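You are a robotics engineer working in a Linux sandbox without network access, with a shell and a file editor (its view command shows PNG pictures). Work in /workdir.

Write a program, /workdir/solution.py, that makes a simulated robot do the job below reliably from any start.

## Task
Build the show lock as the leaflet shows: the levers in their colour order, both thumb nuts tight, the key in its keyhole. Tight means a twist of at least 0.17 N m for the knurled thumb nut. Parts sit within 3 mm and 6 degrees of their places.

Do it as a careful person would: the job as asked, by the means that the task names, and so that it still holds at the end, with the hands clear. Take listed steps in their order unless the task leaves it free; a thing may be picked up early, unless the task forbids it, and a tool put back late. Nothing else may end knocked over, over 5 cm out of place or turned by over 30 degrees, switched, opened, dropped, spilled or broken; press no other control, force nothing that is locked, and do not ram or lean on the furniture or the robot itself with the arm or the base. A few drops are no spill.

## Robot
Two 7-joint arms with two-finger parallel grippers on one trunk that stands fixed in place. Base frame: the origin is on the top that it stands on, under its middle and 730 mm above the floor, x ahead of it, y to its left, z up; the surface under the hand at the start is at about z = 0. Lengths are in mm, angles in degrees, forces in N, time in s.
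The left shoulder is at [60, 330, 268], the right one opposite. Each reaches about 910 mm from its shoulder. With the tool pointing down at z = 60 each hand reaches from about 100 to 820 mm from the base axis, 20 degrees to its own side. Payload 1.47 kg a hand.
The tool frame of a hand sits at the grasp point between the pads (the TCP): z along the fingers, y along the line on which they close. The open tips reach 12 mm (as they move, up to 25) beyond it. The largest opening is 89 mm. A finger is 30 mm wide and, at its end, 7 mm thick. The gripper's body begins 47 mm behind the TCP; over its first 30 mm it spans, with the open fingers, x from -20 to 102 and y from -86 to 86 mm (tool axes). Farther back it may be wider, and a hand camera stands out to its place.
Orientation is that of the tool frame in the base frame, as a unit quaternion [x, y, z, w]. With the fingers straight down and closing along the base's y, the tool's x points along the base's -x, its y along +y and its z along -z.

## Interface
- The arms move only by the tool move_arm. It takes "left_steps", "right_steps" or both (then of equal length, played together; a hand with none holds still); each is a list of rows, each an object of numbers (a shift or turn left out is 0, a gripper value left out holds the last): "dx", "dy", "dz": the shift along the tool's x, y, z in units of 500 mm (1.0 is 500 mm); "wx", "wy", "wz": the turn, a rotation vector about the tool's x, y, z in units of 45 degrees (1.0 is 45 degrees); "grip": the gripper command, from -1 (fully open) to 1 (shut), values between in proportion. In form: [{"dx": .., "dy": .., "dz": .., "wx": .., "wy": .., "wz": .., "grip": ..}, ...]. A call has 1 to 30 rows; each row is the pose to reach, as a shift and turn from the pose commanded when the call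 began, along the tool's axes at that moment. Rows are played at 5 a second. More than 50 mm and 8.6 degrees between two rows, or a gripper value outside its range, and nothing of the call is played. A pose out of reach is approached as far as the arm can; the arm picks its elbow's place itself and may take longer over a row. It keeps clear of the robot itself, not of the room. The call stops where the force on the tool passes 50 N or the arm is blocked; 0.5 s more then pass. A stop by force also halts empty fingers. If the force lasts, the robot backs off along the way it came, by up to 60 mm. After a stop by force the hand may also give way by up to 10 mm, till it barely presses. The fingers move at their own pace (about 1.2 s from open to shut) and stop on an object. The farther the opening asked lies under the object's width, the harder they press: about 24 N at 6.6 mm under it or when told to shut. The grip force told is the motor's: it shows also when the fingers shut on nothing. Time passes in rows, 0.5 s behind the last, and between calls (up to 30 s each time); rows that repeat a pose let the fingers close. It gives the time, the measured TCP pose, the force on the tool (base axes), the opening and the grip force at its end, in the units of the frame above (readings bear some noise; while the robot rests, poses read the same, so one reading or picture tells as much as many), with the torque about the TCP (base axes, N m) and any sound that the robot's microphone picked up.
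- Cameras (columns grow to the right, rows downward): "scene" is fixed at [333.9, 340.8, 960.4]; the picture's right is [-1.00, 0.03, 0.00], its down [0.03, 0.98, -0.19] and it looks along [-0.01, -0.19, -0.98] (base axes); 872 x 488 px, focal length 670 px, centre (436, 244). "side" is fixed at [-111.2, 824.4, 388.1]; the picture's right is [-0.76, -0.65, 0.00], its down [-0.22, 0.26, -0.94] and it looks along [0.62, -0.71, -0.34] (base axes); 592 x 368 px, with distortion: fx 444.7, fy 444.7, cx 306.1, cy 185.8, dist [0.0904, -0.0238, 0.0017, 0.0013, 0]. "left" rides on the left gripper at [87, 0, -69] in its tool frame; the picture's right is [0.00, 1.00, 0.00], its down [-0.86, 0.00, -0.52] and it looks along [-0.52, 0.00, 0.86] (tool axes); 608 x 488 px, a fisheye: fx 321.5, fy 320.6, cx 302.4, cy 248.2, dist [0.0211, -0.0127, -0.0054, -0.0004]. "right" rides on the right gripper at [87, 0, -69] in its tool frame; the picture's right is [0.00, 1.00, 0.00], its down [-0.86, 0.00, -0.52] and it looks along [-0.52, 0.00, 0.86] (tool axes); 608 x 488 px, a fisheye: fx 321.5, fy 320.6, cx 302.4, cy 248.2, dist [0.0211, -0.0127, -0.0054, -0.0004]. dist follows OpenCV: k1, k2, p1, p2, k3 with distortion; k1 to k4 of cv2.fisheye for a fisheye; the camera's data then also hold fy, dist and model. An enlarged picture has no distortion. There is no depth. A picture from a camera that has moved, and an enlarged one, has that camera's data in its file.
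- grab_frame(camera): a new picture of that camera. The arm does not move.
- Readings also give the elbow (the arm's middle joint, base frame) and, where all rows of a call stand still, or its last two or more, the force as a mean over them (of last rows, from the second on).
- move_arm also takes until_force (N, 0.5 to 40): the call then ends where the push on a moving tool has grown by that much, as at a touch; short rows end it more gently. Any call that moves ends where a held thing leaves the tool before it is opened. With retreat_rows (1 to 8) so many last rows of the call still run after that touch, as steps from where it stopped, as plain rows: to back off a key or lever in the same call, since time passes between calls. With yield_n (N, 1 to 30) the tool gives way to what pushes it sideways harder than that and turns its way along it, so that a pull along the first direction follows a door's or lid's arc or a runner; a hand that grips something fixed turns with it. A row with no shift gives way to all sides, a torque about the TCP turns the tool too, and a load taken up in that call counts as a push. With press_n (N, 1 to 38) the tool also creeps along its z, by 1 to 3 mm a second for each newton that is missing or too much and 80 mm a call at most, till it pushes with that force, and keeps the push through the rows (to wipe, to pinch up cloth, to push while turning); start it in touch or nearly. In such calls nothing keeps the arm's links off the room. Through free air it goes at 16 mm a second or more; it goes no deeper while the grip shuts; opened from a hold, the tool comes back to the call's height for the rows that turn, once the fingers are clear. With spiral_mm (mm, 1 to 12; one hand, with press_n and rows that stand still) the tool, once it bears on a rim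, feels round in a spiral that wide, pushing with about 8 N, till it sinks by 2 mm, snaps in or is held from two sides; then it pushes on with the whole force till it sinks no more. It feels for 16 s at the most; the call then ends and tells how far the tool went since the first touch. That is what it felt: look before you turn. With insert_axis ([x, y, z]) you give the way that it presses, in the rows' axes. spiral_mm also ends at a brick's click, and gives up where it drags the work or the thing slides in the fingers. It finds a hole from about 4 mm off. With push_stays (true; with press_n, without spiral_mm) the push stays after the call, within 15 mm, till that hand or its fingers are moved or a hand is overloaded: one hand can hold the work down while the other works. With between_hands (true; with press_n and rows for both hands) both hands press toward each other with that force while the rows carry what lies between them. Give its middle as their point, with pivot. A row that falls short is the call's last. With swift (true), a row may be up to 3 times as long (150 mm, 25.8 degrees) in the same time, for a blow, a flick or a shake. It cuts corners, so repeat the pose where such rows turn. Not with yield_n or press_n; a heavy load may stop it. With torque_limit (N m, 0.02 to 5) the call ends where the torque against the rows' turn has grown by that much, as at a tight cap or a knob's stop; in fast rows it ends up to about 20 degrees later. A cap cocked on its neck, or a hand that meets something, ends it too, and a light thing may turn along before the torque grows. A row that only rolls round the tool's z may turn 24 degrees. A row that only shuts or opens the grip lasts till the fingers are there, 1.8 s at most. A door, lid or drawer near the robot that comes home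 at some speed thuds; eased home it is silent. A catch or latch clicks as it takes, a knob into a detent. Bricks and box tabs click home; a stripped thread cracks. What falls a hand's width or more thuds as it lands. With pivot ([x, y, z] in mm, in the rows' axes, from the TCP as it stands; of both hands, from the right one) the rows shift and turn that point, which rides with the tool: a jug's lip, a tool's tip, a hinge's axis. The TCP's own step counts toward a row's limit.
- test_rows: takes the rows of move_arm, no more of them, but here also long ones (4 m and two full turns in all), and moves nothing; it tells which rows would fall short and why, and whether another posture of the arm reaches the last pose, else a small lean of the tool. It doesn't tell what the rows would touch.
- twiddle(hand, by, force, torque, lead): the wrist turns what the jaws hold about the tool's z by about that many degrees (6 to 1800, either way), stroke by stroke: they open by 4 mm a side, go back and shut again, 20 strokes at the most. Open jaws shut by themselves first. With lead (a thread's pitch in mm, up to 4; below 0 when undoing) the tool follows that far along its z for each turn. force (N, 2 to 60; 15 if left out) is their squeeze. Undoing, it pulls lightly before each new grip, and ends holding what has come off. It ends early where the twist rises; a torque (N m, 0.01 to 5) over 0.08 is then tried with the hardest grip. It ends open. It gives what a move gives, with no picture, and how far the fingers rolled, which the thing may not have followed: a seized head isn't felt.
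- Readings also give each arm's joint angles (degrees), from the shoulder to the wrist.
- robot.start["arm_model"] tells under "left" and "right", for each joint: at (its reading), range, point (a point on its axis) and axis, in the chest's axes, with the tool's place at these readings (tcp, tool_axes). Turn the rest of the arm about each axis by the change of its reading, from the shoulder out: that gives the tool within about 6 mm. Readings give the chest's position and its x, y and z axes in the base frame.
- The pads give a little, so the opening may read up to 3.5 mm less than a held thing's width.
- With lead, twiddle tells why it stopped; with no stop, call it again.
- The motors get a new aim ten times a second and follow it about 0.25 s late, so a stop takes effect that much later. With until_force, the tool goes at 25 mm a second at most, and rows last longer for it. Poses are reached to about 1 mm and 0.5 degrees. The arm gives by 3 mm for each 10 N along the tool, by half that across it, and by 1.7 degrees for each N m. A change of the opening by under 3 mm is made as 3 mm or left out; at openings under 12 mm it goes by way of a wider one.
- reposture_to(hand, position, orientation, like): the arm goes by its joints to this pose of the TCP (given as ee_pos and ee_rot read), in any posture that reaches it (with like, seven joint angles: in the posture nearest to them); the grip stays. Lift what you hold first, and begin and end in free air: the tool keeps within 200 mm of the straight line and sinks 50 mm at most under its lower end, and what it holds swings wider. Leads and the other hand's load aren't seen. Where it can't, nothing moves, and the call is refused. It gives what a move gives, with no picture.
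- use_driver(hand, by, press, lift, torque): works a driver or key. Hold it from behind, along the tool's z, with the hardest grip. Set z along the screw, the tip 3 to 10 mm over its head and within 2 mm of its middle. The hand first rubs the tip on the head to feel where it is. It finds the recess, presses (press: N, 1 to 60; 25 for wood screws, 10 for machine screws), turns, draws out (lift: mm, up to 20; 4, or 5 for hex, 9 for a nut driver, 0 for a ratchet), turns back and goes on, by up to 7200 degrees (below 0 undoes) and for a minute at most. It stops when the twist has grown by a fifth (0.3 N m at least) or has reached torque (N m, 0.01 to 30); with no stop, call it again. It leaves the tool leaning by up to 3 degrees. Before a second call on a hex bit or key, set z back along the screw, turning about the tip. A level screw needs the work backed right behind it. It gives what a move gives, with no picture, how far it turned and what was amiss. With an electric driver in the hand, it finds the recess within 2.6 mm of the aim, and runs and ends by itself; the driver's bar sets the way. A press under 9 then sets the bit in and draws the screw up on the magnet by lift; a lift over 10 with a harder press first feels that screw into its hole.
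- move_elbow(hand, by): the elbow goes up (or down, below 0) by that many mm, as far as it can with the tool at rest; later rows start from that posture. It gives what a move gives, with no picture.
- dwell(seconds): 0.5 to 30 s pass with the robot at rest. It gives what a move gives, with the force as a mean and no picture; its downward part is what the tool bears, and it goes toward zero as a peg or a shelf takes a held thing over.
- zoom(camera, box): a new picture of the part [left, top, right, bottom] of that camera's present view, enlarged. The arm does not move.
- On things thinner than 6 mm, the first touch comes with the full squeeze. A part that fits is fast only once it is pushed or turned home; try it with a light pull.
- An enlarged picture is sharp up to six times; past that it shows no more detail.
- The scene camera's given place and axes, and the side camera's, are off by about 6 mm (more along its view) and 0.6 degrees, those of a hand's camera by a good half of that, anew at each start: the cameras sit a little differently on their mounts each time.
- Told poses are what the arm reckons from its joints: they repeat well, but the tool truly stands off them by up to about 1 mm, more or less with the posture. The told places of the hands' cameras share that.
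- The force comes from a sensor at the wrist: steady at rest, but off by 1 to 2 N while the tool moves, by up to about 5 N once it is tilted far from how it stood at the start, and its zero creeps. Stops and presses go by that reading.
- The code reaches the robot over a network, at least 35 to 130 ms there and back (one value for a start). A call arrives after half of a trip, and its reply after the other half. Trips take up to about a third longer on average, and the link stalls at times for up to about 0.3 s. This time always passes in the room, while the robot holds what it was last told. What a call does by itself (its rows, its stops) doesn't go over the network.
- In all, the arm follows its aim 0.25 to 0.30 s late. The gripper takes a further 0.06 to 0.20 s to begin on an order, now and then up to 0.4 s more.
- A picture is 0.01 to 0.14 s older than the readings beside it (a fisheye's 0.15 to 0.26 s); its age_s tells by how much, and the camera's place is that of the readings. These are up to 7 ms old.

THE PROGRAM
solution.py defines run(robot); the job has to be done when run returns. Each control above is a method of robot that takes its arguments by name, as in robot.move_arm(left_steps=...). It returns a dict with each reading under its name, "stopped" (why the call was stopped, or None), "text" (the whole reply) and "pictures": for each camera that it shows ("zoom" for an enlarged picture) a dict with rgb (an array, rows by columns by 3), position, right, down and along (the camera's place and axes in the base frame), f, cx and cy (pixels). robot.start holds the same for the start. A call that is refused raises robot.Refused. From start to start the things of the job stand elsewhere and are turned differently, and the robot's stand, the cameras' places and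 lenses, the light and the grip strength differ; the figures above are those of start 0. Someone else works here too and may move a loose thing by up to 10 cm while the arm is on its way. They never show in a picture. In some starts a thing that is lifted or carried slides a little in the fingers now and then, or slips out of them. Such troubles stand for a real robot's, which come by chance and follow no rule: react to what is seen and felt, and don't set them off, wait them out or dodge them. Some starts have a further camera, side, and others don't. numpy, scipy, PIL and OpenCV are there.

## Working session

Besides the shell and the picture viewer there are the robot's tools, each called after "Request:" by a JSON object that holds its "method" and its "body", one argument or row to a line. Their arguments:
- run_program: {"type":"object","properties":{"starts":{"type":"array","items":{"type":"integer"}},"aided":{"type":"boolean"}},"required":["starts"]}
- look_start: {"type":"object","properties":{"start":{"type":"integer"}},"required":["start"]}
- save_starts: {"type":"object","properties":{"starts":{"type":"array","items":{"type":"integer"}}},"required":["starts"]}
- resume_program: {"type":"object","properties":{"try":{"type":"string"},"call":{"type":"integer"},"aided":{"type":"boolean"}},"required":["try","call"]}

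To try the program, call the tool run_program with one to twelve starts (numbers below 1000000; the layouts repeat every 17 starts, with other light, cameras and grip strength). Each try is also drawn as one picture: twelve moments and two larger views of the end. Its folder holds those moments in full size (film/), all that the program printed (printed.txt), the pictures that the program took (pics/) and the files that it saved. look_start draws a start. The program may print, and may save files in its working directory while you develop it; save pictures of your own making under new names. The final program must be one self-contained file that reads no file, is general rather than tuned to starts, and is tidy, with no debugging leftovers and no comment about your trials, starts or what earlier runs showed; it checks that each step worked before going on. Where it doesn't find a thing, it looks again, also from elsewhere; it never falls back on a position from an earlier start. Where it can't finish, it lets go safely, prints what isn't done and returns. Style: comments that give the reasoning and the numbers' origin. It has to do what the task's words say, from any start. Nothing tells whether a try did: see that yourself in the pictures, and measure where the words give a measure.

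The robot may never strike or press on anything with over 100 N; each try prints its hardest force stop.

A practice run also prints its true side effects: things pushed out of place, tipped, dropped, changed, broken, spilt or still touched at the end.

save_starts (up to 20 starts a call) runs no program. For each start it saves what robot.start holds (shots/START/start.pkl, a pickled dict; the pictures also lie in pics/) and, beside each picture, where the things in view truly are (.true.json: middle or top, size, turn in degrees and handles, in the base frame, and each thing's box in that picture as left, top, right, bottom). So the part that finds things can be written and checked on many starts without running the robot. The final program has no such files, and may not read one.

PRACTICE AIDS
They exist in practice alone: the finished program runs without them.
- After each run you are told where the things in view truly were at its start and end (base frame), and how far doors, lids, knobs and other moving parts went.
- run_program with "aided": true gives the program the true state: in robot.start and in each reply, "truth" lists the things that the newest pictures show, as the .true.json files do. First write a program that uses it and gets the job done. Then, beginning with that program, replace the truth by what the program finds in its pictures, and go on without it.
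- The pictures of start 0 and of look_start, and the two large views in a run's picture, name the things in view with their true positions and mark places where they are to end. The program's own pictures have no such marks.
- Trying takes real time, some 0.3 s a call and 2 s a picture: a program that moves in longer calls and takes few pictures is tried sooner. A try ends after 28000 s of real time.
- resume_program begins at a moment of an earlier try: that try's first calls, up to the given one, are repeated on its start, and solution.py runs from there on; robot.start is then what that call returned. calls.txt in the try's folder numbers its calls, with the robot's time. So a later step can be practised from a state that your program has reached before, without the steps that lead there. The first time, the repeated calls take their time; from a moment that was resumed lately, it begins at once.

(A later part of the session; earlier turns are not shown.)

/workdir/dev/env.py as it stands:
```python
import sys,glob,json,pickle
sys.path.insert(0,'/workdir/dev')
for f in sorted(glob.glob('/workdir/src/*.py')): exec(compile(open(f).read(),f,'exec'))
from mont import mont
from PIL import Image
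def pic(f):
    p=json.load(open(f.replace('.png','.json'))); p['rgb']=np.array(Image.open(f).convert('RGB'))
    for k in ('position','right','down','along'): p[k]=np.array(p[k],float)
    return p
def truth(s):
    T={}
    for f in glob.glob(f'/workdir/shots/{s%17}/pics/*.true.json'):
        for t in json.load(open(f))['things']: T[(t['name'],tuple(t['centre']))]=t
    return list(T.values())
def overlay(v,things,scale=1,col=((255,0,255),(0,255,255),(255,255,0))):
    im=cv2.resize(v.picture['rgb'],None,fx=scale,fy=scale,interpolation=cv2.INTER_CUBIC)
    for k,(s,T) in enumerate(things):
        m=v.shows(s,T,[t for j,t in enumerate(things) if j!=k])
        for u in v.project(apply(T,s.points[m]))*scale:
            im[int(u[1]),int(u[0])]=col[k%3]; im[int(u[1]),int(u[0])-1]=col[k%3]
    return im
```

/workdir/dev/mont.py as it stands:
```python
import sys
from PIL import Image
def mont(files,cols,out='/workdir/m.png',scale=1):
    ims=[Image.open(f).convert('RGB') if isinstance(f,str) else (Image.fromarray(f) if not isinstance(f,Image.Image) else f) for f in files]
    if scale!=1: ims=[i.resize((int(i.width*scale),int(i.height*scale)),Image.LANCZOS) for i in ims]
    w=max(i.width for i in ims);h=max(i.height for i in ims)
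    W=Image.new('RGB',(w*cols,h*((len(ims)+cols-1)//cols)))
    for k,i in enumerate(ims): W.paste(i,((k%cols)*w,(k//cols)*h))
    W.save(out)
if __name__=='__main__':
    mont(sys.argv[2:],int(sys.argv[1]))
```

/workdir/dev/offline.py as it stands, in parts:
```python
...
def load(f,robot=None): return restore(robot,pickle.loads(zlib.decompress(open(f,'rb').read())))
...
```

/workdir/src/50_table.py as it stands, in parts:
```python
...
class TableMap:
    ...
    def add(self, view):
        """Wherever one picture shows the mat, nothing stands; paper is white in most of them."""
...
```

View /tmp/k.png

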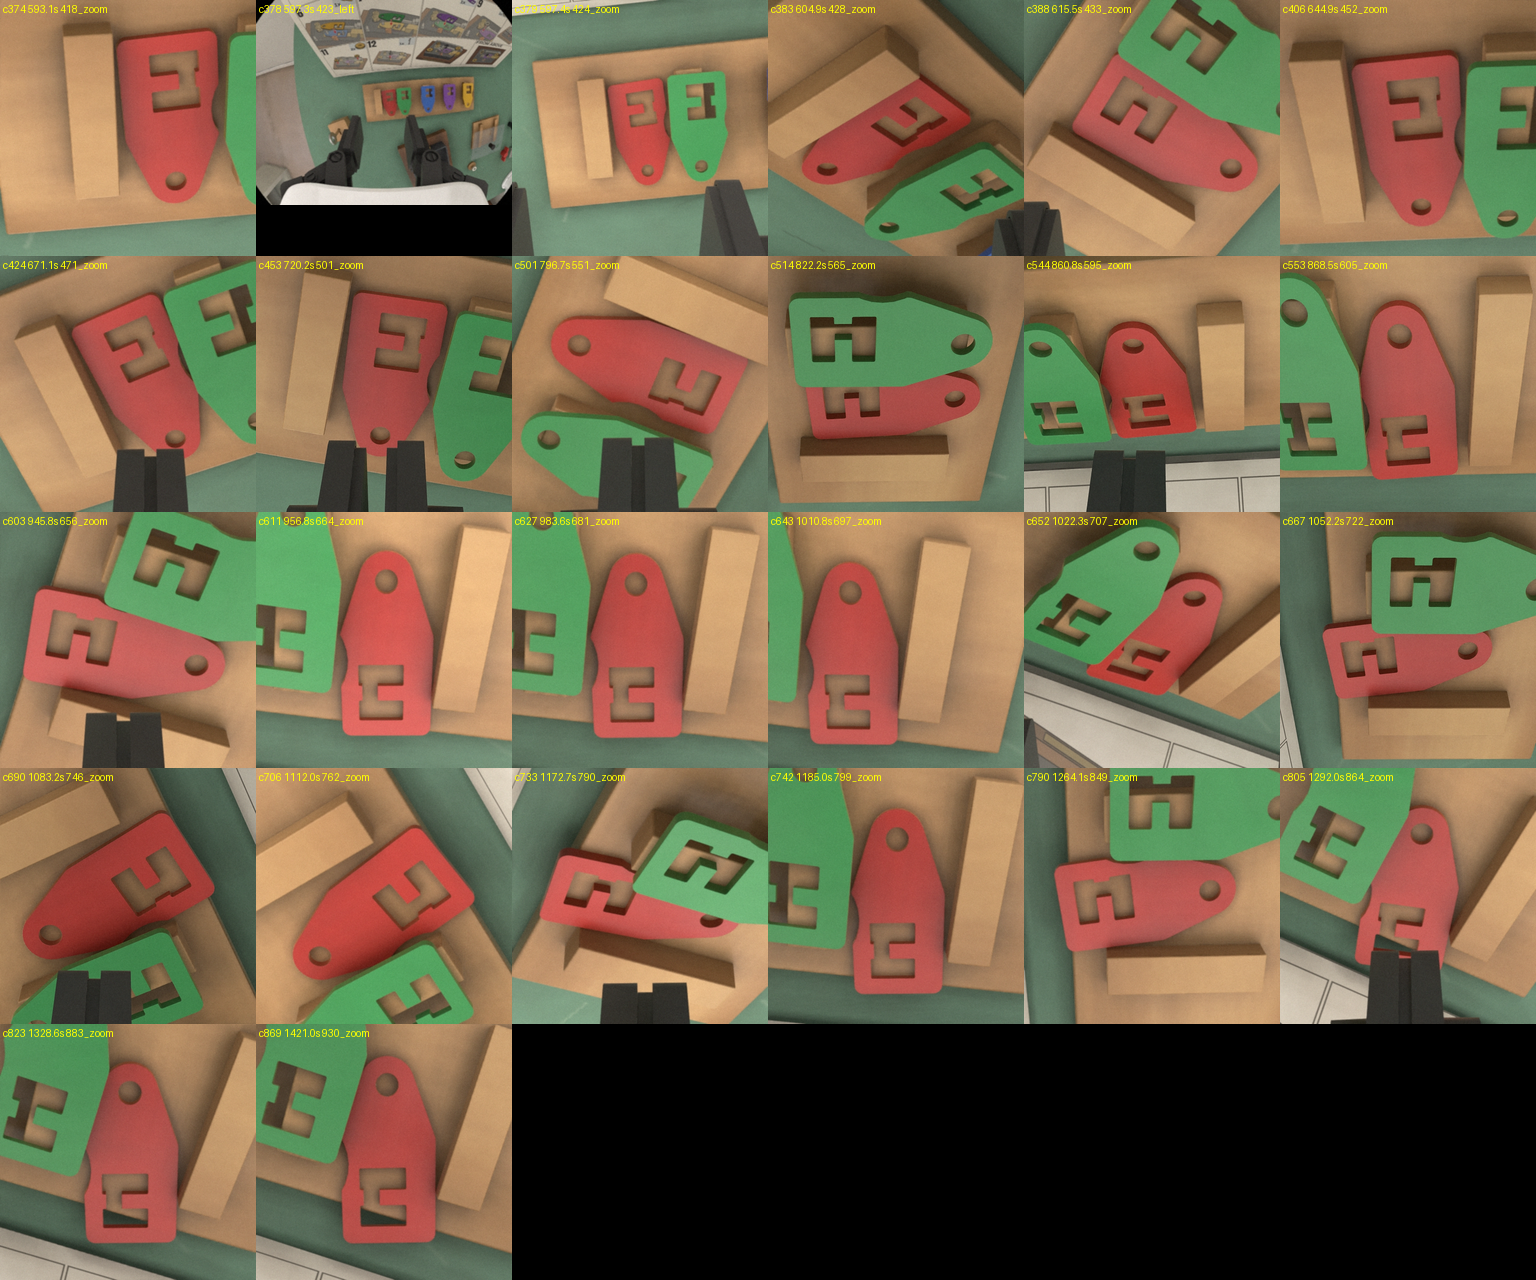

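```bash
cd /workdir && for f in runs/0{20,23,24,25,26,29}_start*/log.txt; do if grep -qE "find [a-z]+ lever" $f; then echo "== $f"; grep -E "find [a-z]+ lever|plan_drag === [a-z]+ lever|PRINT (Giving|DROP|The lock)" $f | cut -c1-170 | head -9; fi; done | head -130; cat dev/offline.py; cat dev/drops.py
```

```text
== runs/020_start51/log.txt
[498s c312] PRINT DROP red lever lift
[564s c341] find red lever (513.1,266.8,10.9 y9.1 l26.2)
[781s c483] PRINT DROP green lever mid
[798s c498] find green lever (466.5,172.4,7.6 y9.9 l3.4)
[813s c505] plan_drag === green lever (466.5,172.4,7.6 y9.9 l3.4) to (436.5,172.4,7.6 y9.9 l3.4) right cost 1.8 (468.4,173.1,36.3 y-0.0 l180.0)
[862s c533] find green lever (438.2,171.6,8.4 y9.9 l0.3)
[941s c581] find green lever (416.2,168.7,5.3 y9.9 l10.5)
[1047s c649] PRINT DROP purple lever lift
[1100s c670] find purple lever (519.6,101.6,11.7 y0.6 l23.6)
== runs/020_start53/log.txt
[598s c381] PRINT DROP blue lever lift
[631s c405] find blue lever (482.8,163.9,17.8 y-2.9 l1.1)
[723s c456] PRINT DROP gold lever mid
[757s c482] find gold lever (427.3,83.2,7.2 y117.8 l15.4)
[777s c489] plan_drag === gold lever (427.3,83.2,7.2 y117.8 l15.4) to (419.5,112.2,7.2 y117.8 l15.4) right cost 1.0 (425.7,84.8,39.0 y60.0 l180.0)
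[857s c519] find gold lever (422.2,101.4,5.8 y116.0 l13.2)
[857s c522] plan_drag === gold lever (422.2,101.4,5.8 y116.0 l13.2) to (422.2,86.4,5.8 y116.0 l13.2) right cost 1.7 (420.7,103.0,37.1 y30.0 l180.0)
[893s c542] find gold lever (421.4,87.6,5.6 y115.9 l13.0)
[893s c545] plan_drag === gold lever (421.4,87.6,5.6 y115.9 l13.0) to (421.4,102.6,5.6 y115.9 l13.0) right cost 1.1 (420.0,89.2,36.8 y90.0 l180.0)
== runs/020_start54/log.txt
[538s c323] PRINT DROP red lever mid
[562s c342] find red lever (407.7,199.2,0.0 y0.2 l0.0)
[646s c390] PRINT Giving up: the fingers do not hold the red lever as they should. Not done: red lever, blue lever, gold lever, green lever, purple lever, collar, cover, 
== runs/020_start55/log.txt
[452s c291] PRINT DROP red lever lift
[470s c307] find red lever (523.6,288.2,7.6 y-59.6 l16.1)
[491s c319] plan_drag === red lever (523.6,288.2,7.6 y-59.6 l16.1) to (497.7,384.8,7.6 y-59.6 l16.1) left cost 4.8 (525.2,286.7,39.6 y-60.0 l180.0)
[528s c339] find red lever (518.8,305.9,3.7 y-62.5 l10.3)
[549s c352] plan_drag === red lever (518.8,305.9,3.7 y-62.5 l10.3) to (488.8,357.8,3.7 y-62.5 l10.3) left cost 4.3 (520.1,304.5,34.5 y-90.0 l180.0)
[586s c372] find red lever (515.2,316.8,4.3 y-60.3 l14.7)
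[612s c385] plan_drag === red lever (515.2,316.8,4.3 y-60.3 l14.7) to (511.3,331.2,4.3 y-60.3 l14.7) left cost 4.2 (516.7,315.5,36.3 y-60.0 l180.0)
[648s c408] find red lever (515.1,325.9,3.5 y-54.4 l12.7)
[669s c420] plan_drag === red lever (515.1,325.9,3.5 y-54.4 l12.7) to (504.5,336.5,3.5 y-54.4 l12.7) left cost 4.2 (516.6,324.7,34.9 y60.0 l180.0)
== runs/020_start56/log.txt
[494s c304] PRINT DROP blue lever lift
[515s c320] find blue lever (493.0,161.8,16.9 y-2.5 l0.6)
[639s c399] PRINT DROP green lever lift
[661s c415] find green lever (497.5,201.5,15.3 y-21.7 l19.5)
[684s c428] plan_drag === green lever (497.5,201.5,15.3 y-21.7 l19.5) to (467.5,201.5,15.3 y-21.7 l19.5) left cost 4.0 (499.4,200.5,48.3 y-30.0 l180.0)
[728s c455] find green lever (470.1,200.8,15.3 y-21.8 l19.6)
[855s c527] PRINT DROP purple lever mid
[886s c551] find purple lever (423.7,139.0,5.4 y-30.9 l11.7)
[966s c596] PRINT Giving up: the right arm has fallen short of its goal. Not done: purple lever, collar, cover, nut, nut, key.
== runs/020_start58/log.txt
[694s c437] PRINT DROP blue lever mid
[722s c460] find blue lever (405.8,116.8,0.0 y24.0 l0.0)
[738s c468] plan_drag === blue lever (405.8,116.8,0.0 y24.0 l0.0) to (405.8,131.8,0.0 y24.0 l0.0) right cost 4.8 (388.6,115.2,27.8 y-0.0 l180.0)
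[785s c496] find blue lever (407.1,127.9,0.0 y22.2 l0.0)
[789s c500] plan_drag === blue lever (407.1,127.9,0.0 y22.2 l0.0) to (403.2,142.4,0.0 y22.2 l0.0) right cost 4.7 (391.7,121.7,27.8 y120.0 l180.0)
[853s c537] find blue lever (406.1,136.0,0.0 y17.3 l0.0)
[857s c541] plan_drag === blue lever (406.1,136.0,0.0 y17.3 l0.0) to (410.0,150.5,0.0 y17.3 l0.0) right cost 9.7 (387.2,131.2,31.8 y-0.0 l155.0)
[905s c569] find blue lever (408.5,146.5,0.0 y15.1 l0.0)
[977s c609] PRINT Giving up: the fingers met something above the blue lever. Not done: blue lever, gold lever, green lever, purple lever, collar, cover, nut, nut, key.
== runs/020_start64/log.txt
[613s c400] PRINT DROP red lever lift
[663s c419] find red lever (533.7,219.9,6.2 y-101.6 l23.3)
[663s c422] plan_drag === red lever (533.7,219.9,6.2 y-101.6 l23.3) to (533.7,319.9,6.2 y-101.6 l23.3) left cost 1.9 (534.2,217.9,40.4 y-90.0 l180.0)
[701s c442] find red lever (535.6,264.2,4.3 y-100.4 l15.8)
[701s c445] plan_drag === red lever (535.6,264.2,4.3 y-100.4 l15.8) to (527.9,293.2,4.3 y-100.4 l15.8) left cost 1.9 (536.0,262.3,36.7 y-90.0 l180.0)
[737s c464] find red lever (529.0,284.1,4.4 y-94.4 l12.8)
[737s c467] plan_drag === red lever (529.0,284.1,4.4 y-94.4 l12.8) to (544.6,342.1,4.4 y-94.4 l12.8) left cost 1.7 (529.5,282.3,35.9 y30.0 l180.0)
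[778s c490] find red lever (529.8,284.5,4.2 y-94.7 l12.5)
[778s c493] plan_drag === red lever (529.8,284.5,4.2 y-94.7 l12.5) to (545.3,342.5,4.2 y-94.7 l12.5) left cost 1.9 (530.2,282.7,35.7 y-90.0 l180.0)
== runs/020_start67/log.txt
[471s c317] PRINT DROP blue lever lift
[492s c333] find blue lever (479.8,167.3,17.9 y-1.7 l0.1)
[627s c425] PRINT DROP green lever mid
[644s c440] find green lever (457.2,193.0,7.7 y8.9 l0.8)
[657s c446] plan_drag === green lever (457.2,193.0,7.7 y8.9 l0.8) to (472.2,193.0,7.7 y8.9 l0.8) right cost 2.5 (459.1,193.6,35.7 y-0.0 l180.0)
[719s c483] find green lever (471.0,193.4,7.5 y8.7 l1.2)
[719s c486] plan_drag === green lever (471.0,193.4,7.5 y8.7 l1.2) to (486.0,193.4,7.5 y8.7 l1.2) right cost 3.5 (472.8,194.0,35.6 y180.0 l180.0)
[780s c525] find green lever (485.2,193.5,8.6 y9.3 l0.8)
[931s c593] find green lever (506.2,200.5,8.6 y10.9 l15.9)
== runs/023_start74/log.txt
[591s c393] find green lever (477.9,214.1,18.1 y-0.2 l0.3)
[708s c469] find purple lever (469.3,104.8,17.7 y14.3 l0.1)
[1381s c715] PRINT The lock is built.
== runs/023_start78/log.txt
[642s c439] find purple lever (353.6,126.5,0.0 y49.7 l0.0)
[680s c469] find purple lever (356.8,143.2,0.0 y67.0 l0.0)
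[768s c527] find purple lever (338.7,140.6,1.2 y122.0 l4.0)
[828s c567] find purple lever (316.5,69.9,0.0 y148.2 l0.0)
[1527s c815] PRINT The lock is built.
== runs/025_start110/log.txt
[654s c422] find green lever (423.8,166.0,16.0 y-0.7 l1.5)
[1398s c693] PRINT The lock is built.
== runs/026_start112/log.txt
[675s c428] find blue lever (427.8,109.5,17.7 y-0.1 l1.0)
[1736s c961] PRINT The lock is built.
== runs/026_start113/log.txt
[754s c491] find green lever (476.3,162.3,18.1 y0.0 l0.1)
[2067s c1338] PRINT Giving up: no arm can get at the collar. Not done: collar, cover, nut, nut, key.
== runs/026_start114/log.txt
[593s c348] find red lever (479.2,264.0,17.7 y-0.3 l0.4)
[774s c446] find gold lever (465.7,54.8,17.8 y-1.8 l0.3)
[1811s c902] PRINT The lock is built.
== runs/026_start116/log.txt
[548s c353] find gold lever (473.7,70.7,18.0 y-2.3 l0.5)
[1753s c1436] PRINT The lock is built.
== runs/026_start118/log.txt
[582s c396] find gold lever (452.9,93.8,17.2 y11.8 l153.5)
[598s c403] plan_drag === gold lever (452.9,93.8,17.2 y11.8 l153.5) to (482.9,93.8,17.2 y11.8 l153.5) right cost 1.0 (454.9,94.6,50.1 y60.0 l180.0)
[638s c429] find gold lever (467.8,91.3,11.6 y1.3 l179.4)
[677s c460] find gold lever (466.0,88.1,21.0 y-8.2 l176.2)
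[677s c463] plan_drag === gold lever (466.0,88.1,21.0 y-8.2 l176.2) to (469.9,73.6,21.0 y-8.2 l176.2) right cost 1.1 (467.9,87.4,46.8 y30.0 l180.0)
[713s c486] find gold lever (470.1,74.0,21.8 y-8.1 l179.9)
[842s c558] find gold lever (241.3,112.3,0.0 y-86.8 l0.0)
[941s c634] find purple lever (478.0,106.1,13.3 y2.1 l19.1)
[1021s c682] find purple lever (401.1,64.9,3.0 y26.7 l180.0)
== runs/026_start121/log.txt
[533s c330] find red lever (471.1,271.1,17.4 y0.5 l0.4)
[2049s c1262] PRINT Giving up: 30 attempts at the sleeve have failed. Not done: sleeve, cover, nut, nut, key.
== runs/026_start123/log.txt
[861s c495] find gold lever (158.6,79.7,8.3 y125.0 l0.2)
[3806s c2017] PRINT Giving up: the gold lever is nowhere to be seen. Not done: gold lever, green lever, purple lever, collar, cover, nut, nut, key.
from env import *
import zlib,re
_src=open('/workdir/dev/debug.py').read()
exec(_src[_src.index('def _all(s)'):_src.index('_install=')],globals())
exec(_src[_src.index('def _p(T)'):_src.index('def _overlay')],globals())
P=_p
def load(f,robot=None): return restore(robot,pickle.loads(zlib.decompress(open(f,'rb').read())))
def states(run): return sorted(glob.glob(f'/workdir/runs/{run}/state_*.pkl'),key=lambda f:int(f.split('_')[-2]))
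def shots(run):
    d=f'/workdir/runs/{run}'; calls=[l.split() for l in open(d+'/calls.txt')]
    n=[int(c[0]) for c in calls if len(c)>3 and c[3] in('zoom','grab_frame')]
    files=[f for f in sorted(glob.glob(d+'/pics/*.png'),key=lambda f:int(f.split('/')[-1].split('_')[0])) if not f.split('/')[-1].startswith('000')]
    return dict(zip(n[-len(files):],files))
np.set_printoptions(suppress=True,linewidth=200,precision=2)

# ---- deliberate drops (debug only)
_CASES=[(297,143),(277,305),(327,168),(220,153),(267,154),(314,161),(318,158),(173,157),(276,131),(284,137),(216,118),(355,130),(277,167),(242,117),(349,191),(264,111),(347,174)]
_DROPS={0:'red lift,green mid,purple lift',2:'blue lift,gold mid,key lift',
3:'red mid,gold lift,purple lift',4:'red lift,blue mid,green lift,key mid',
5:'blue lift,green lift,purple mid',9:'red lift,gold lift,green mid',
10:'blue mid,green lift,collar mid',12:'red lift,purple lift,key lift',
13:'red lift,gold mid,purple lift',16:'blue lift,green mid,key mid'}
ATTEMPTS=14
_todo=[None]
_insert=Builder.insert
def _dropping(s,arm,part,target):
    if _todo[0] is None:
        k=int(np.argmin([np.linalg.norm(s.case.pose[:2,3]-c) for c in _CASES])); _todo[0]=dict(d.split() for d in _DROPS.get(k,'').split(',') if d); log('layout',k,_todo[0])
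    phase=_todo[0].pop(part.name.split()[0],None)
    if phase:
        tool=lambda h: s.case.pose@raised(target,h)@s.held.pose
        above=part.entry-target[2,3]; goal=tool(max(above+45,CARRY-20-tool(0)[2,3])); way=arm.way(goal)
        if phase=='mid': arm.run(way[:len(way)*4//10])
        if phase=='lift': arm.move(raised(arm.pose,-s.chance.uniform(0,1)*60)); arm.move(raised(arm.pose,0))
        if phase=='case': arm.run(way); arm.move(tool(above+s.chance.uniform(15,50)))
        arm.rest(); _say('DROP',part.name,phase); log(_p(arm.pose@inv(s.held.pose)))
        arm.set_gap(s.held.width+(26 if part is s.key else 4)); arm.rest(); arm.set_gap(0)
        raise Trouble('the part has slipped out of the fingers')
    return _insert(s,arm,part,target)
Builder.insert=_dropping
_say0=_say
def _say(*a):
    log('PRINT',*a)
    if 'slipped out' not in str(a[0]): __import__('builtins').print(f'[{_NOW[0]:.0f}s]',*[str(x).replace('Another attempt is needed: ','! ') for x in a])
```

```bash
cd /workdir && python3 - <<'EOF'
import json,glob
seen=set()
for f in sorted(glob.glob('shots/*/pics/*.true.json')+glob.glob('shots/*/*.true.json')):
    d=json.load(open(f)); d=d if isinstance(d,list) else d.get('things',d)
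    L=[t for t in d if 'rack' in t.get('name','') or t.get('name','').startswith('blue')]
    k=f.split('/')[1]
    if len(L)==2 and k not in seen:
        seen.add(k); print(k,[(t['name'][:5],t.get('centre'),t.get('size'),t.get('yaw')) for t in L])
EOF
cat dev/env.py; cat dev/dims.py | head -50; grep -n "rib\|RIB" src/*.py | cut -c1-170
```

```text
import sys,glob,json,pickle
sys.path.insert(0,'/workdir/dev')
for f in sorted(glob.glob('/workdir/src/*.py')): exec(compile(open(f).read(),f,'exec'))
from mont import mont
from PIL import Image
def pic(f):
    p=json.load(open(f.replace('.png','.json'))); p['rgb']=np.array(Image.open(f).convert('RGB'))
    for k in ('position','right','down','along'): p[k]=np.array(p[k],float)
    return p
def truth(s):
    T={}
    for f in glob.glob(f'/workdir/shots/{s%17}/pics/*.true.json'):
        for t in json.load(open(f))['things']: T[(t['name'],tuple(t['centre']))]=t
    return list(T.values())
def overlay(v,things,scale=1,col=((255,0,255),(0,255,255),(255,255,0))):
    im=cv2.resize(v.picture['rgb'],None,fx=scale,fy=scale,interpolation=cv2.INTER_CUBIC)
    for k,(s,T) in enumerate(things):
        m=v.shows(s,T,[t for j,t in enumerate(things) if j!=k])
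        for u in v.project(apply(T,s.points[m]))*scale:
            im[int(u[1]),int(u[0])]=col[k%3]; im[int(u[1]),int(u[0])-1]=col[k%3]
    return im
"""joint fit of model dimensions + camera fix + per view arm error"""
import sys,pickle,numpy as np,cv2
from numpy.linalg import inv
from collections import namedtuple
from scipy.spatial.transform import Rotation
for f in ('10_geometry','20_shapes','30_vision'): exec(open(f'/workdir/src/{f}.py').read())
from mont import mont
def L(n): return pickle.load(open(f'/workdir/runs/{n}.pkl','rb'))
def overlay(v,things,scale=1,col=((255,0,255),(0,255,255),(255,255,0))):
    im=cv2.resize(v.picture['rgb'],None,fx=scale,fy=scale,interpolation=cv2.INTER_CUBIC)
    for k,(s,T) in enumerate(things):
        m=v.shows(s,T,[t for j,t in enumerate(things) if j!=k])
        for u in v.project(apply(T,s.points[m]))*scale:
            im[int(u[1]),int(u[0])]=col[k%3]; im[int(u[1]),int(u[0])-1]=col[k%3]
    return im
def samples(make,d,ref=None):
    # edge points with the counts of ref so that they can be differenced
    s=make(d); return s
def refine(make,d,names,views,Ts,freedom=(30,30,30,5,5,5),reach=(2,1.5,1,.7,.5,.5,.4,.4),sig=1.0):
    """each view has its own free pose; dimensions shared"""
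    d=dict(d); Ts=list(Ts); pri=list(Ts); d0=dict(d); nv=len(views); nd=len(names)
    for span in reach:
        s=make(d); ds=[]
        for n in names:
            for e in (0.01,-0.01,0.002,-0.002):
                s2=make({**d,n:d[n]+e})
                if len(s2.points)==len(s.points): break
            ds.append((s2.points-s.points)/e)
        JJ=[];M=[]
        for i,(v,T) in enumerate(zip(views,Ts)):
            m=v.shows(s,T); P=apply(T,s.points[m]); nrm,miss=find_edges(v,P,s.tangents[m]@T[:3,:3].T,span); uv=v.project(P)
            J=np.zeros((len(P),6*nv+nd))
            for k in range(6): J[:,6*i+k]=((v.project(apply(T@step(.01*np.eye(6)[k]),s.points[m]))-uv)*nrm).sum(1)*100
            for k in range(nd): J[:,6*nv+k]=((v.project(apply(T,s.points[m]+.01*ds[k][m]))-uv)*nrm).sum(1)*100
            f=np.isfinite(miss); JJ.append(J[f]);M.append(miss[f])
        J=np.vstack(JJ);M=np.concatenate(M); S=np.diag(1/np.square(np.r_[np.tile(freedom,nv),np.full(nd,sig)]))
        off=np.r_[np.concatenate([between(a,b) for a,b in zip(pri,Ts)]),[d[n]-d0[n] for n in names]]
        mv=np.zeros(J.shape[1])
        for _ in range(5):
            w=1/(1+((M-J@mv)/(.35*span))**2)**2/.2**2
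            H=(J.T*w)@J+S; mv=np.linalg.solve(H,(J.T*w)@M-S@off)
        Ts=[T@step(mv[6*i:6*i+6]) for i,T in enumerate(Ts)]
        for k,n in enumerate(names): d[n]+=mv[6*nv+k]
    sd=np.sqrt(np.diag(inv(H)))[6*nv:]
    print('med miss %.3f'%np.median(np.abs(M-J@mv)),' '.join(f'{n}={d[n]:.2f}({sd[k]:.2f})' for k,n in enumerate(names)))
    return d,Ts
src/25_parts.py:69:# What the parts wait on: the key in a block, each lever on a rib of the rack.
src/25_parts.py:73:RIB = Shape(Prism(rect(-42, 42, -30, 30), 0, 8), Prism(rect(-27, 27, -7, 7), 8, 18))
src/45_job.py:126:    # Levers are held at the window end, where the fingers miss the sleeve. On their ribs the
src/60_bench.py:32:        self.ribs = {}
src/60_bench.py:53:    def ribs_and_things(self, but=None):
src/60_bench.py:54:        return self.things(but) + [(RIB, T) for T in self.ribs.values()]
src/60_bench.py:58:        return [(shape, T) for shape, T in self.ribs_and_things(but)
src/60_bench.py:66:            self.ribs.setdefault(part, raised(T, -T[2, 3]))
src/60_bench.py:161:        for shape, T in self.ribs_and_things():
src/60_bench.py:180:        known, guesses = self.ribs_and_things(part), []
src/65_plan.py:67:        room, wary = (self.map.room(self.ribs_and_things(part), height) for height in (CLUTTER, 45))
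src/65_plan.py:151:        ways, room = self.approaches(part), self.map.room(self.ribs_and_things(part), CLUTTER)
src/65_plan.py:161:        room = self.map.room(self.ribs_and_things(part), CLUTTER)
src/65_plan.py:202:        room, grip, then = self.map.room(self.ribs_and_things(part), 45), self.held, part.ending
```

```bash
cd /workdir; wc -l src/*.py; diff <(cat solution.py) keep/solution_030.py && echo same
```

```text
    37 src/00_head.py
    62 src/10_geometry.py
   189 src/20_shapes.py
    75 src/25_parts.py
   189 src/30_vision.py
    34 src/35_colour.py
   295 src/40_arm.py
   160 src/45_job.py
   215 src/50_table.py
   394 src/60_bench.py
   230 src/65_plan.py
   456 src/70_build.py
  2336 total
same
```

```bash
cd /workdir; cat src/65_plan.py
```

```text
# ---------------------------------------------------------------------------------------
# Planning: which arm, which grip, and by way of which place
# ---------------------------------------------------------------------------------------

LATCH_OUT = 13.0  # the latch goes in this far out, so that the fingers stay outside the wall
SLACK = 10.0      # the fingers come down this much wider than the part
SNUG = 5.0        # or this much, where there is no more room
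CLUTTER = 18.0    # the rests are this high; few other things on the mat are higher

Plan = namedtuple("Plan", "cost arm grip gap target", defaults=(None,))


def hover(T):
    """Where the hand waits and looks: 115 mm off, partly above and partly behind."""
    return raised(T @ pose(z=-69), 46)


def lift(T):
    """The way up: off the rest, then along the fingers till even the key is out of its block."""
    return raised(T, 12), raised(T @ pose(z=-34), 12), hover(T)


def pushing(grip, out):
    """The shut fingers, leaning as in that grip, with their edge this far from the latch's nose."""
    # The nose, at y = -6, meets the middle of one finger, 16 mm above its tip.
    edge = downward(51 + out, -2.5, 20, 0, 180 - lean_of(grip.pose))
    return edge @ pose(-15, 0, 16 - tip_reach(0))


def release(arm, part, grip):
    """The best attitude in which to let a held part go: cost, pose, and its pose at rest.

    Best is to end upright, with little to topple and little to fall once the hand is down.
    """
    shape, hand = part.shape, apply(grip.pose, hand_points(grip.width + SNUG))
    attitudes = [np.eye(4)] + [pose(pitch=180)] * part.flips
    attitudes += [downward(0, 0, 0, 0, tilt) @ inv(grip.pose) for tilt in range(-70, 61, 5)]
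    options = []
    for T in attitudes:
        if 180 - lean_of(T @ grip.pose) < arm.most_tilt:
            down = shape.settles(-T[2, :3])
            low = min(shape.lowest(T), apply(T, hand)[:, 2].min())
            cost = part.off_upright(down) / 3 + angle(-T[2, :3], down) / 8 + shape.lowest(T) - low
            T = pose(*-apply(T, shape.centre)[:2], -low) @ T
            options.append((cost, T, down))
    cost, T, down = min(options, key=lambda option: option[0])
    return cost, T, shape.laid(T, down)


class Planner(Bench):
    def endings(self, part):
        """Every way to put the part in that leaves the hand room."""
        # The grips fit the case as it is at the part's turn; only the key's may lean over it.
        later = [(p.shape, self.where(p))
                 for p in self.parts[self.parts.index(part) + 1:] if p.seated]
        things = self.things(part) if part is self.key else self.surroundings(part) + later
        room = self.map.room(things, 0)
        for arm, grip, turn in product(self.arms, part.grips, part.turns):
            target = part.seat @ pose(LATCH_OUT * (part.shape is LATCH), yaw=turn)
            T = self.case.pose @ target @ grip.pose
            if room(apply(T, hand_points(grip.width))) >= 2:
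                cost = 1.5 * arm.strain(T) + grip.penalty + 4 * part.failures(T)
                yield Plan(cost, arm, grip, grip.width + SNUG, target)

    def approaches(self, part):
        """Returns a function: the ways in which the arms can come at the part with a grip."""
        room, wary = (self.map.room(self.ribs_and_things(part), height) for height in (CLUTTER, 45))

        def ways(grip):
            T = part.pose @ grip.pose
            # Shutting a little too far shows whether anything else would be caught as well.
            if lean_of(T) < 122 or room(apply(T, hand_points(max(0, grip.width - 2)))) < 0:
                return []
            options = []
            for slack, tightness in ((SLACK, 0), (SNUG, 2)) if grip.width else ((0, 0),):
                points = hand_points(grip.width + slack)
                points = np.vstack([apply(T @ pose(z=-back), points) for back in (0, 15, 40)])
                if (margin := room(points)) >= 0:
                    options.append((16 / (2 + margin) + tightness + 4 * (wary(points) < 0), slack))
            if not options:
                return []
            cost, slack = min(options)
            return [Plan(cost + 8 * part.failures(T) + arm.strain(T) + 3 * (arm is not self.active),
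                         arm, grip, grip.width + slack)
                    for arm in self.arms if arm.strain(T) < np.inf]
        return ways

    def can_work(self, arm, T, gap):
        """The robot keeps clear of its own left foot, so toward that a little must be to spare."""
        toward = self.left.shoulder[:2] - T[:2, 3]
        if np.linalg.norm(toward) < 220 and abs(arm.gap - gap) > 3.5:
            # Reach is tested with the fingers as they stand.
            arm.set_gap(gap)
        return arm.reaches(hover(T), T, pose(*2 * unit(toward)) @ T, *lift(T))

    def first_in_reach(self, plans, stations):
        """The cheapest plan whose stations, each a pose and a gap, its arm can reach."""
        plans, tested = sorted((p for p in plans if p.cost < np.inf), key=lambda p: p.cost), {}
        for arm in dict.fromkeys(p.arm for p in plans):
            self.use(arm)
            own = [p for p in plans if p.arm is arm]
            bearing, distance = arm.polar(stations(own[0])[0][0])[:2]
            if distance < 150:
                # The shoulder bulges to its right; coming from there leaves the hand most room.
                arm.retire(bearing - 20)
            for plan in own[:150]:
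                for T, gap in stations(plan):
                    key = arm.side, (np.round(T, 2) + 0.0).tobytes()
                    if key not in tested:
                        tested[key] = self.can_work(arm, T, gap)
                    if not tested[key]:
                        break
                else:
                    return plan
        return None

    def plan(self, part):
        """How to take the part, if it can be; without a target it has to be moved first."""
        def at_part(plan):
            return [(part.pose @ plan.grip.pose, plan.gap)]

        def at_case(plan):
            push = self.case.pose @ part.seat @ pushing(plan.grip, LATCH_OUT + 5), 0
            return ([(self.case.pose @ plan.target @ plan.grip.pose, plan.grip.width + SNUG)]
                    + [push] * (part.shape is LATCH))

        ways, every = self.approaches(part), [e for e in self.endings(part) if e.cost < np.inf]
        # It is only turned over if there is no way to put it in as it lies.
        every = [e for e in every if lean_of(part.pose @ e.grip.pose) > 122] or every
        # Rather than come to an awkward ending, or one that has failed, the part changes hands.
        for most in (20, 45):
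            endings = [ending for ending in every if ending.cost - ending.grip.penalty < most]
            direct = [way._replace(cost=way.cost + ending.cost, target=ending.target)
                      for ending in endings for way in ways(ending.grip) if way.arm is ending.arm]
            part.ending = self.first_in_reach(direct, lambda plan: at_part(plan) + at_case(plan))
            if part.ending:
                return part.ending
            part.ending = self.first_in_reach(endings, at_case)
            if part.ending:
                break
        else:
            raise OutOfReach(f"no arm can reach the place of the {part.name}")
        moves = []
        for grip in chain(part.pinch_grips(), part.turners):
            moves += [way._replace(cost=way.cost + grip.penalty + release(way.arm, part, grip)[0])
                      for way in ways(grip)]
        return self.first_in_reach(moves, at_part)

    def plan_drag(self, part, goal):
        """Where to set the shut fingers on the part, to draw it along to that pose."""
        ways, room = self.approaches(part), self.map.room(self.ribs_and_things(part), CLUTTER)
        track = [part.pose @ step(share * between(part.pose, goal))
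                 for share in np.linspace(0, 1, 9)]
        plans = [way._replace(cost=way.cost + grip.penalty) for grip in part.presses()
                 if all(room(apply(T @ grip.pose, hand_points(0))) >= 0 for T in track)
                 for way in ways(grip)]
        return self.first_in_reach(plans, lambda p: [(T @ p.grip.pose, 0) for T in track[::8]])

    def ways_out(self, part):
        """Poses to which a hemmed-in part could be dragged for a better hold, the best first."""
        room = self.map.room(self.ribs_and_things(part), CLUTTER)
        points, holds = apply(part.pose, part.shape.whole.points), list(part.pinch_grips())
        hands = [apply(part.pose @ grip.pose, hand_points(grip.width + SNUG))
                 for grip in holds[::len(holds) // 40 + 1] + part.grips]
        # It may lean on something at first, but must not plough on through it.
        leeway = 16 * (room(points + 4 * UP) < 0)

        def merit(v):
            track = np.linspace(0, v, int(np.linalg.norm(v) / 7) + 1)[1:]
            margins = np.array([[room(points + u + up * UP) for up in (1, 4, 10)] for u in track])
            ploughed = np.linalg.norm(track[margins[:, 1] < 0], axis=1).max(initial=0)
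            return (np.mean(np.minimum(margins, 8) + 8 * (margins >= 0))
                    - 2 * max(0, ploughed - leeway) - 20 * (margins[-1, 1] < 0)
                    + 10 * any(room(hand + v) >= 1 for hand in hands)
                    - np.linalg.norm(v) / 30 + self.chance.uniform(0, 1))

        shifts = [apply(pose(yaw=a), [length, 0, 0])
                  for a, length in product(range(0, 360, 15), (15, 30, 60, 100, 150))]
        return [pose(*v) @ part.pose for v in sorted(shifts, key=merit, reverse=True)[:6]]

    def plan_slide(self):
        """How to slide the case away from the left foot, and by what shift.

        42 mm keeps it within the 5 cm that anything may end from where it was.
        """
        case, room = self.case, self.map.room(self.surroundings(), CLUTTER)
        ways = self.approaches(case)
        plans = [way for grip in case.grips for way in ways(grip)]
        away = unit((case.pose[:3, 3] - self.left.shoulder) * [1, 1, 0])
        footprint = apply(case.pose, CASE.points) * [1, 1, 0]
        for length, turn in product((42, 28), (0, 25, -25, 50, -50)):
            shift = length * apply(pose(yaw=turn), away)
            ends = case.pose, pose(*shift) @ case.pose
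            if min(room(footprint + share * shift) for share in (0.5, 1)) >= 2:
                if plan := self.first_in_reach(
                        plans, lambda p: [(T @ p.grip.pose, p.gap) for T in ends]):
                    return plan, shift
        return None, None

    def free_place(self, arm, part):
        """Where on the mat this arm can let the part go, and how the part will lie there."""
        room, grip, then = self.map.room(self.ribs_and_things(part), 45), self.held, part.ending
        _, T, resting = release(arm, part, grip)
        tool, next_tool = T @ grip.pose, resting @ then.grip.pose
        points = [apply(U, part.shape.points[::6]) * [1, 1, 0] for U in (T, resting)]
        # What stands about may be taller than assumed, so the wrist keeps well above it.
        hand = hand_points(grip.width + SLACK)
        points.append(apply(tool, hand) - np.outer(hand[:, 2] < -120, 60 * UP))
        ready = lean_of(next_tool) > 122
        if ready:
            points.append(apply(next_tool, hand_points(then.grip.width + SLACK)))
        points, options = np.vstack(points).clip((-np.inf, -np.inf, 0)), []
        for x, y in product(range(160, 480, 20), range(-140, 500, 20)):
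            if room(np.array([[x, y, 0]])) == 14 and self.map.on_mat(np.array([[x, y + 90, 0]])):
                for place in (pose(x, y, 0, yaw) for yaw in range(0, 360, 30)):
                    margin = room(apply(place, points))
                    if margin >= 4 and (cost := arm.strain(place @ tool)) < np.inf:
                        cost += 24 / margin + 4 * part.failures(place, within=50)
                        cost += then.arm.strain(place @ next_tool if ready else place @ tool)
                        # Both arms are at ease from 230 mm off the left foot.
                        cost += max(0, 230 - np.linalg.norm((x, y) - self.left.shoulder[:2])) / 10
                        cost += np.linalg.norm((place - arm.pose)[:2, 3]) / 300
                        options.append((cost, place))
        for _, place in sorted(options, key=lambda option: option[0])[:60]:
            if arm.reaches(hover(place @ tool), place @ tool):
                part.failed.append(place)
                return place @ T, place @ resting
        raise Trouble(f"there is no free place for the {part.name}")
```

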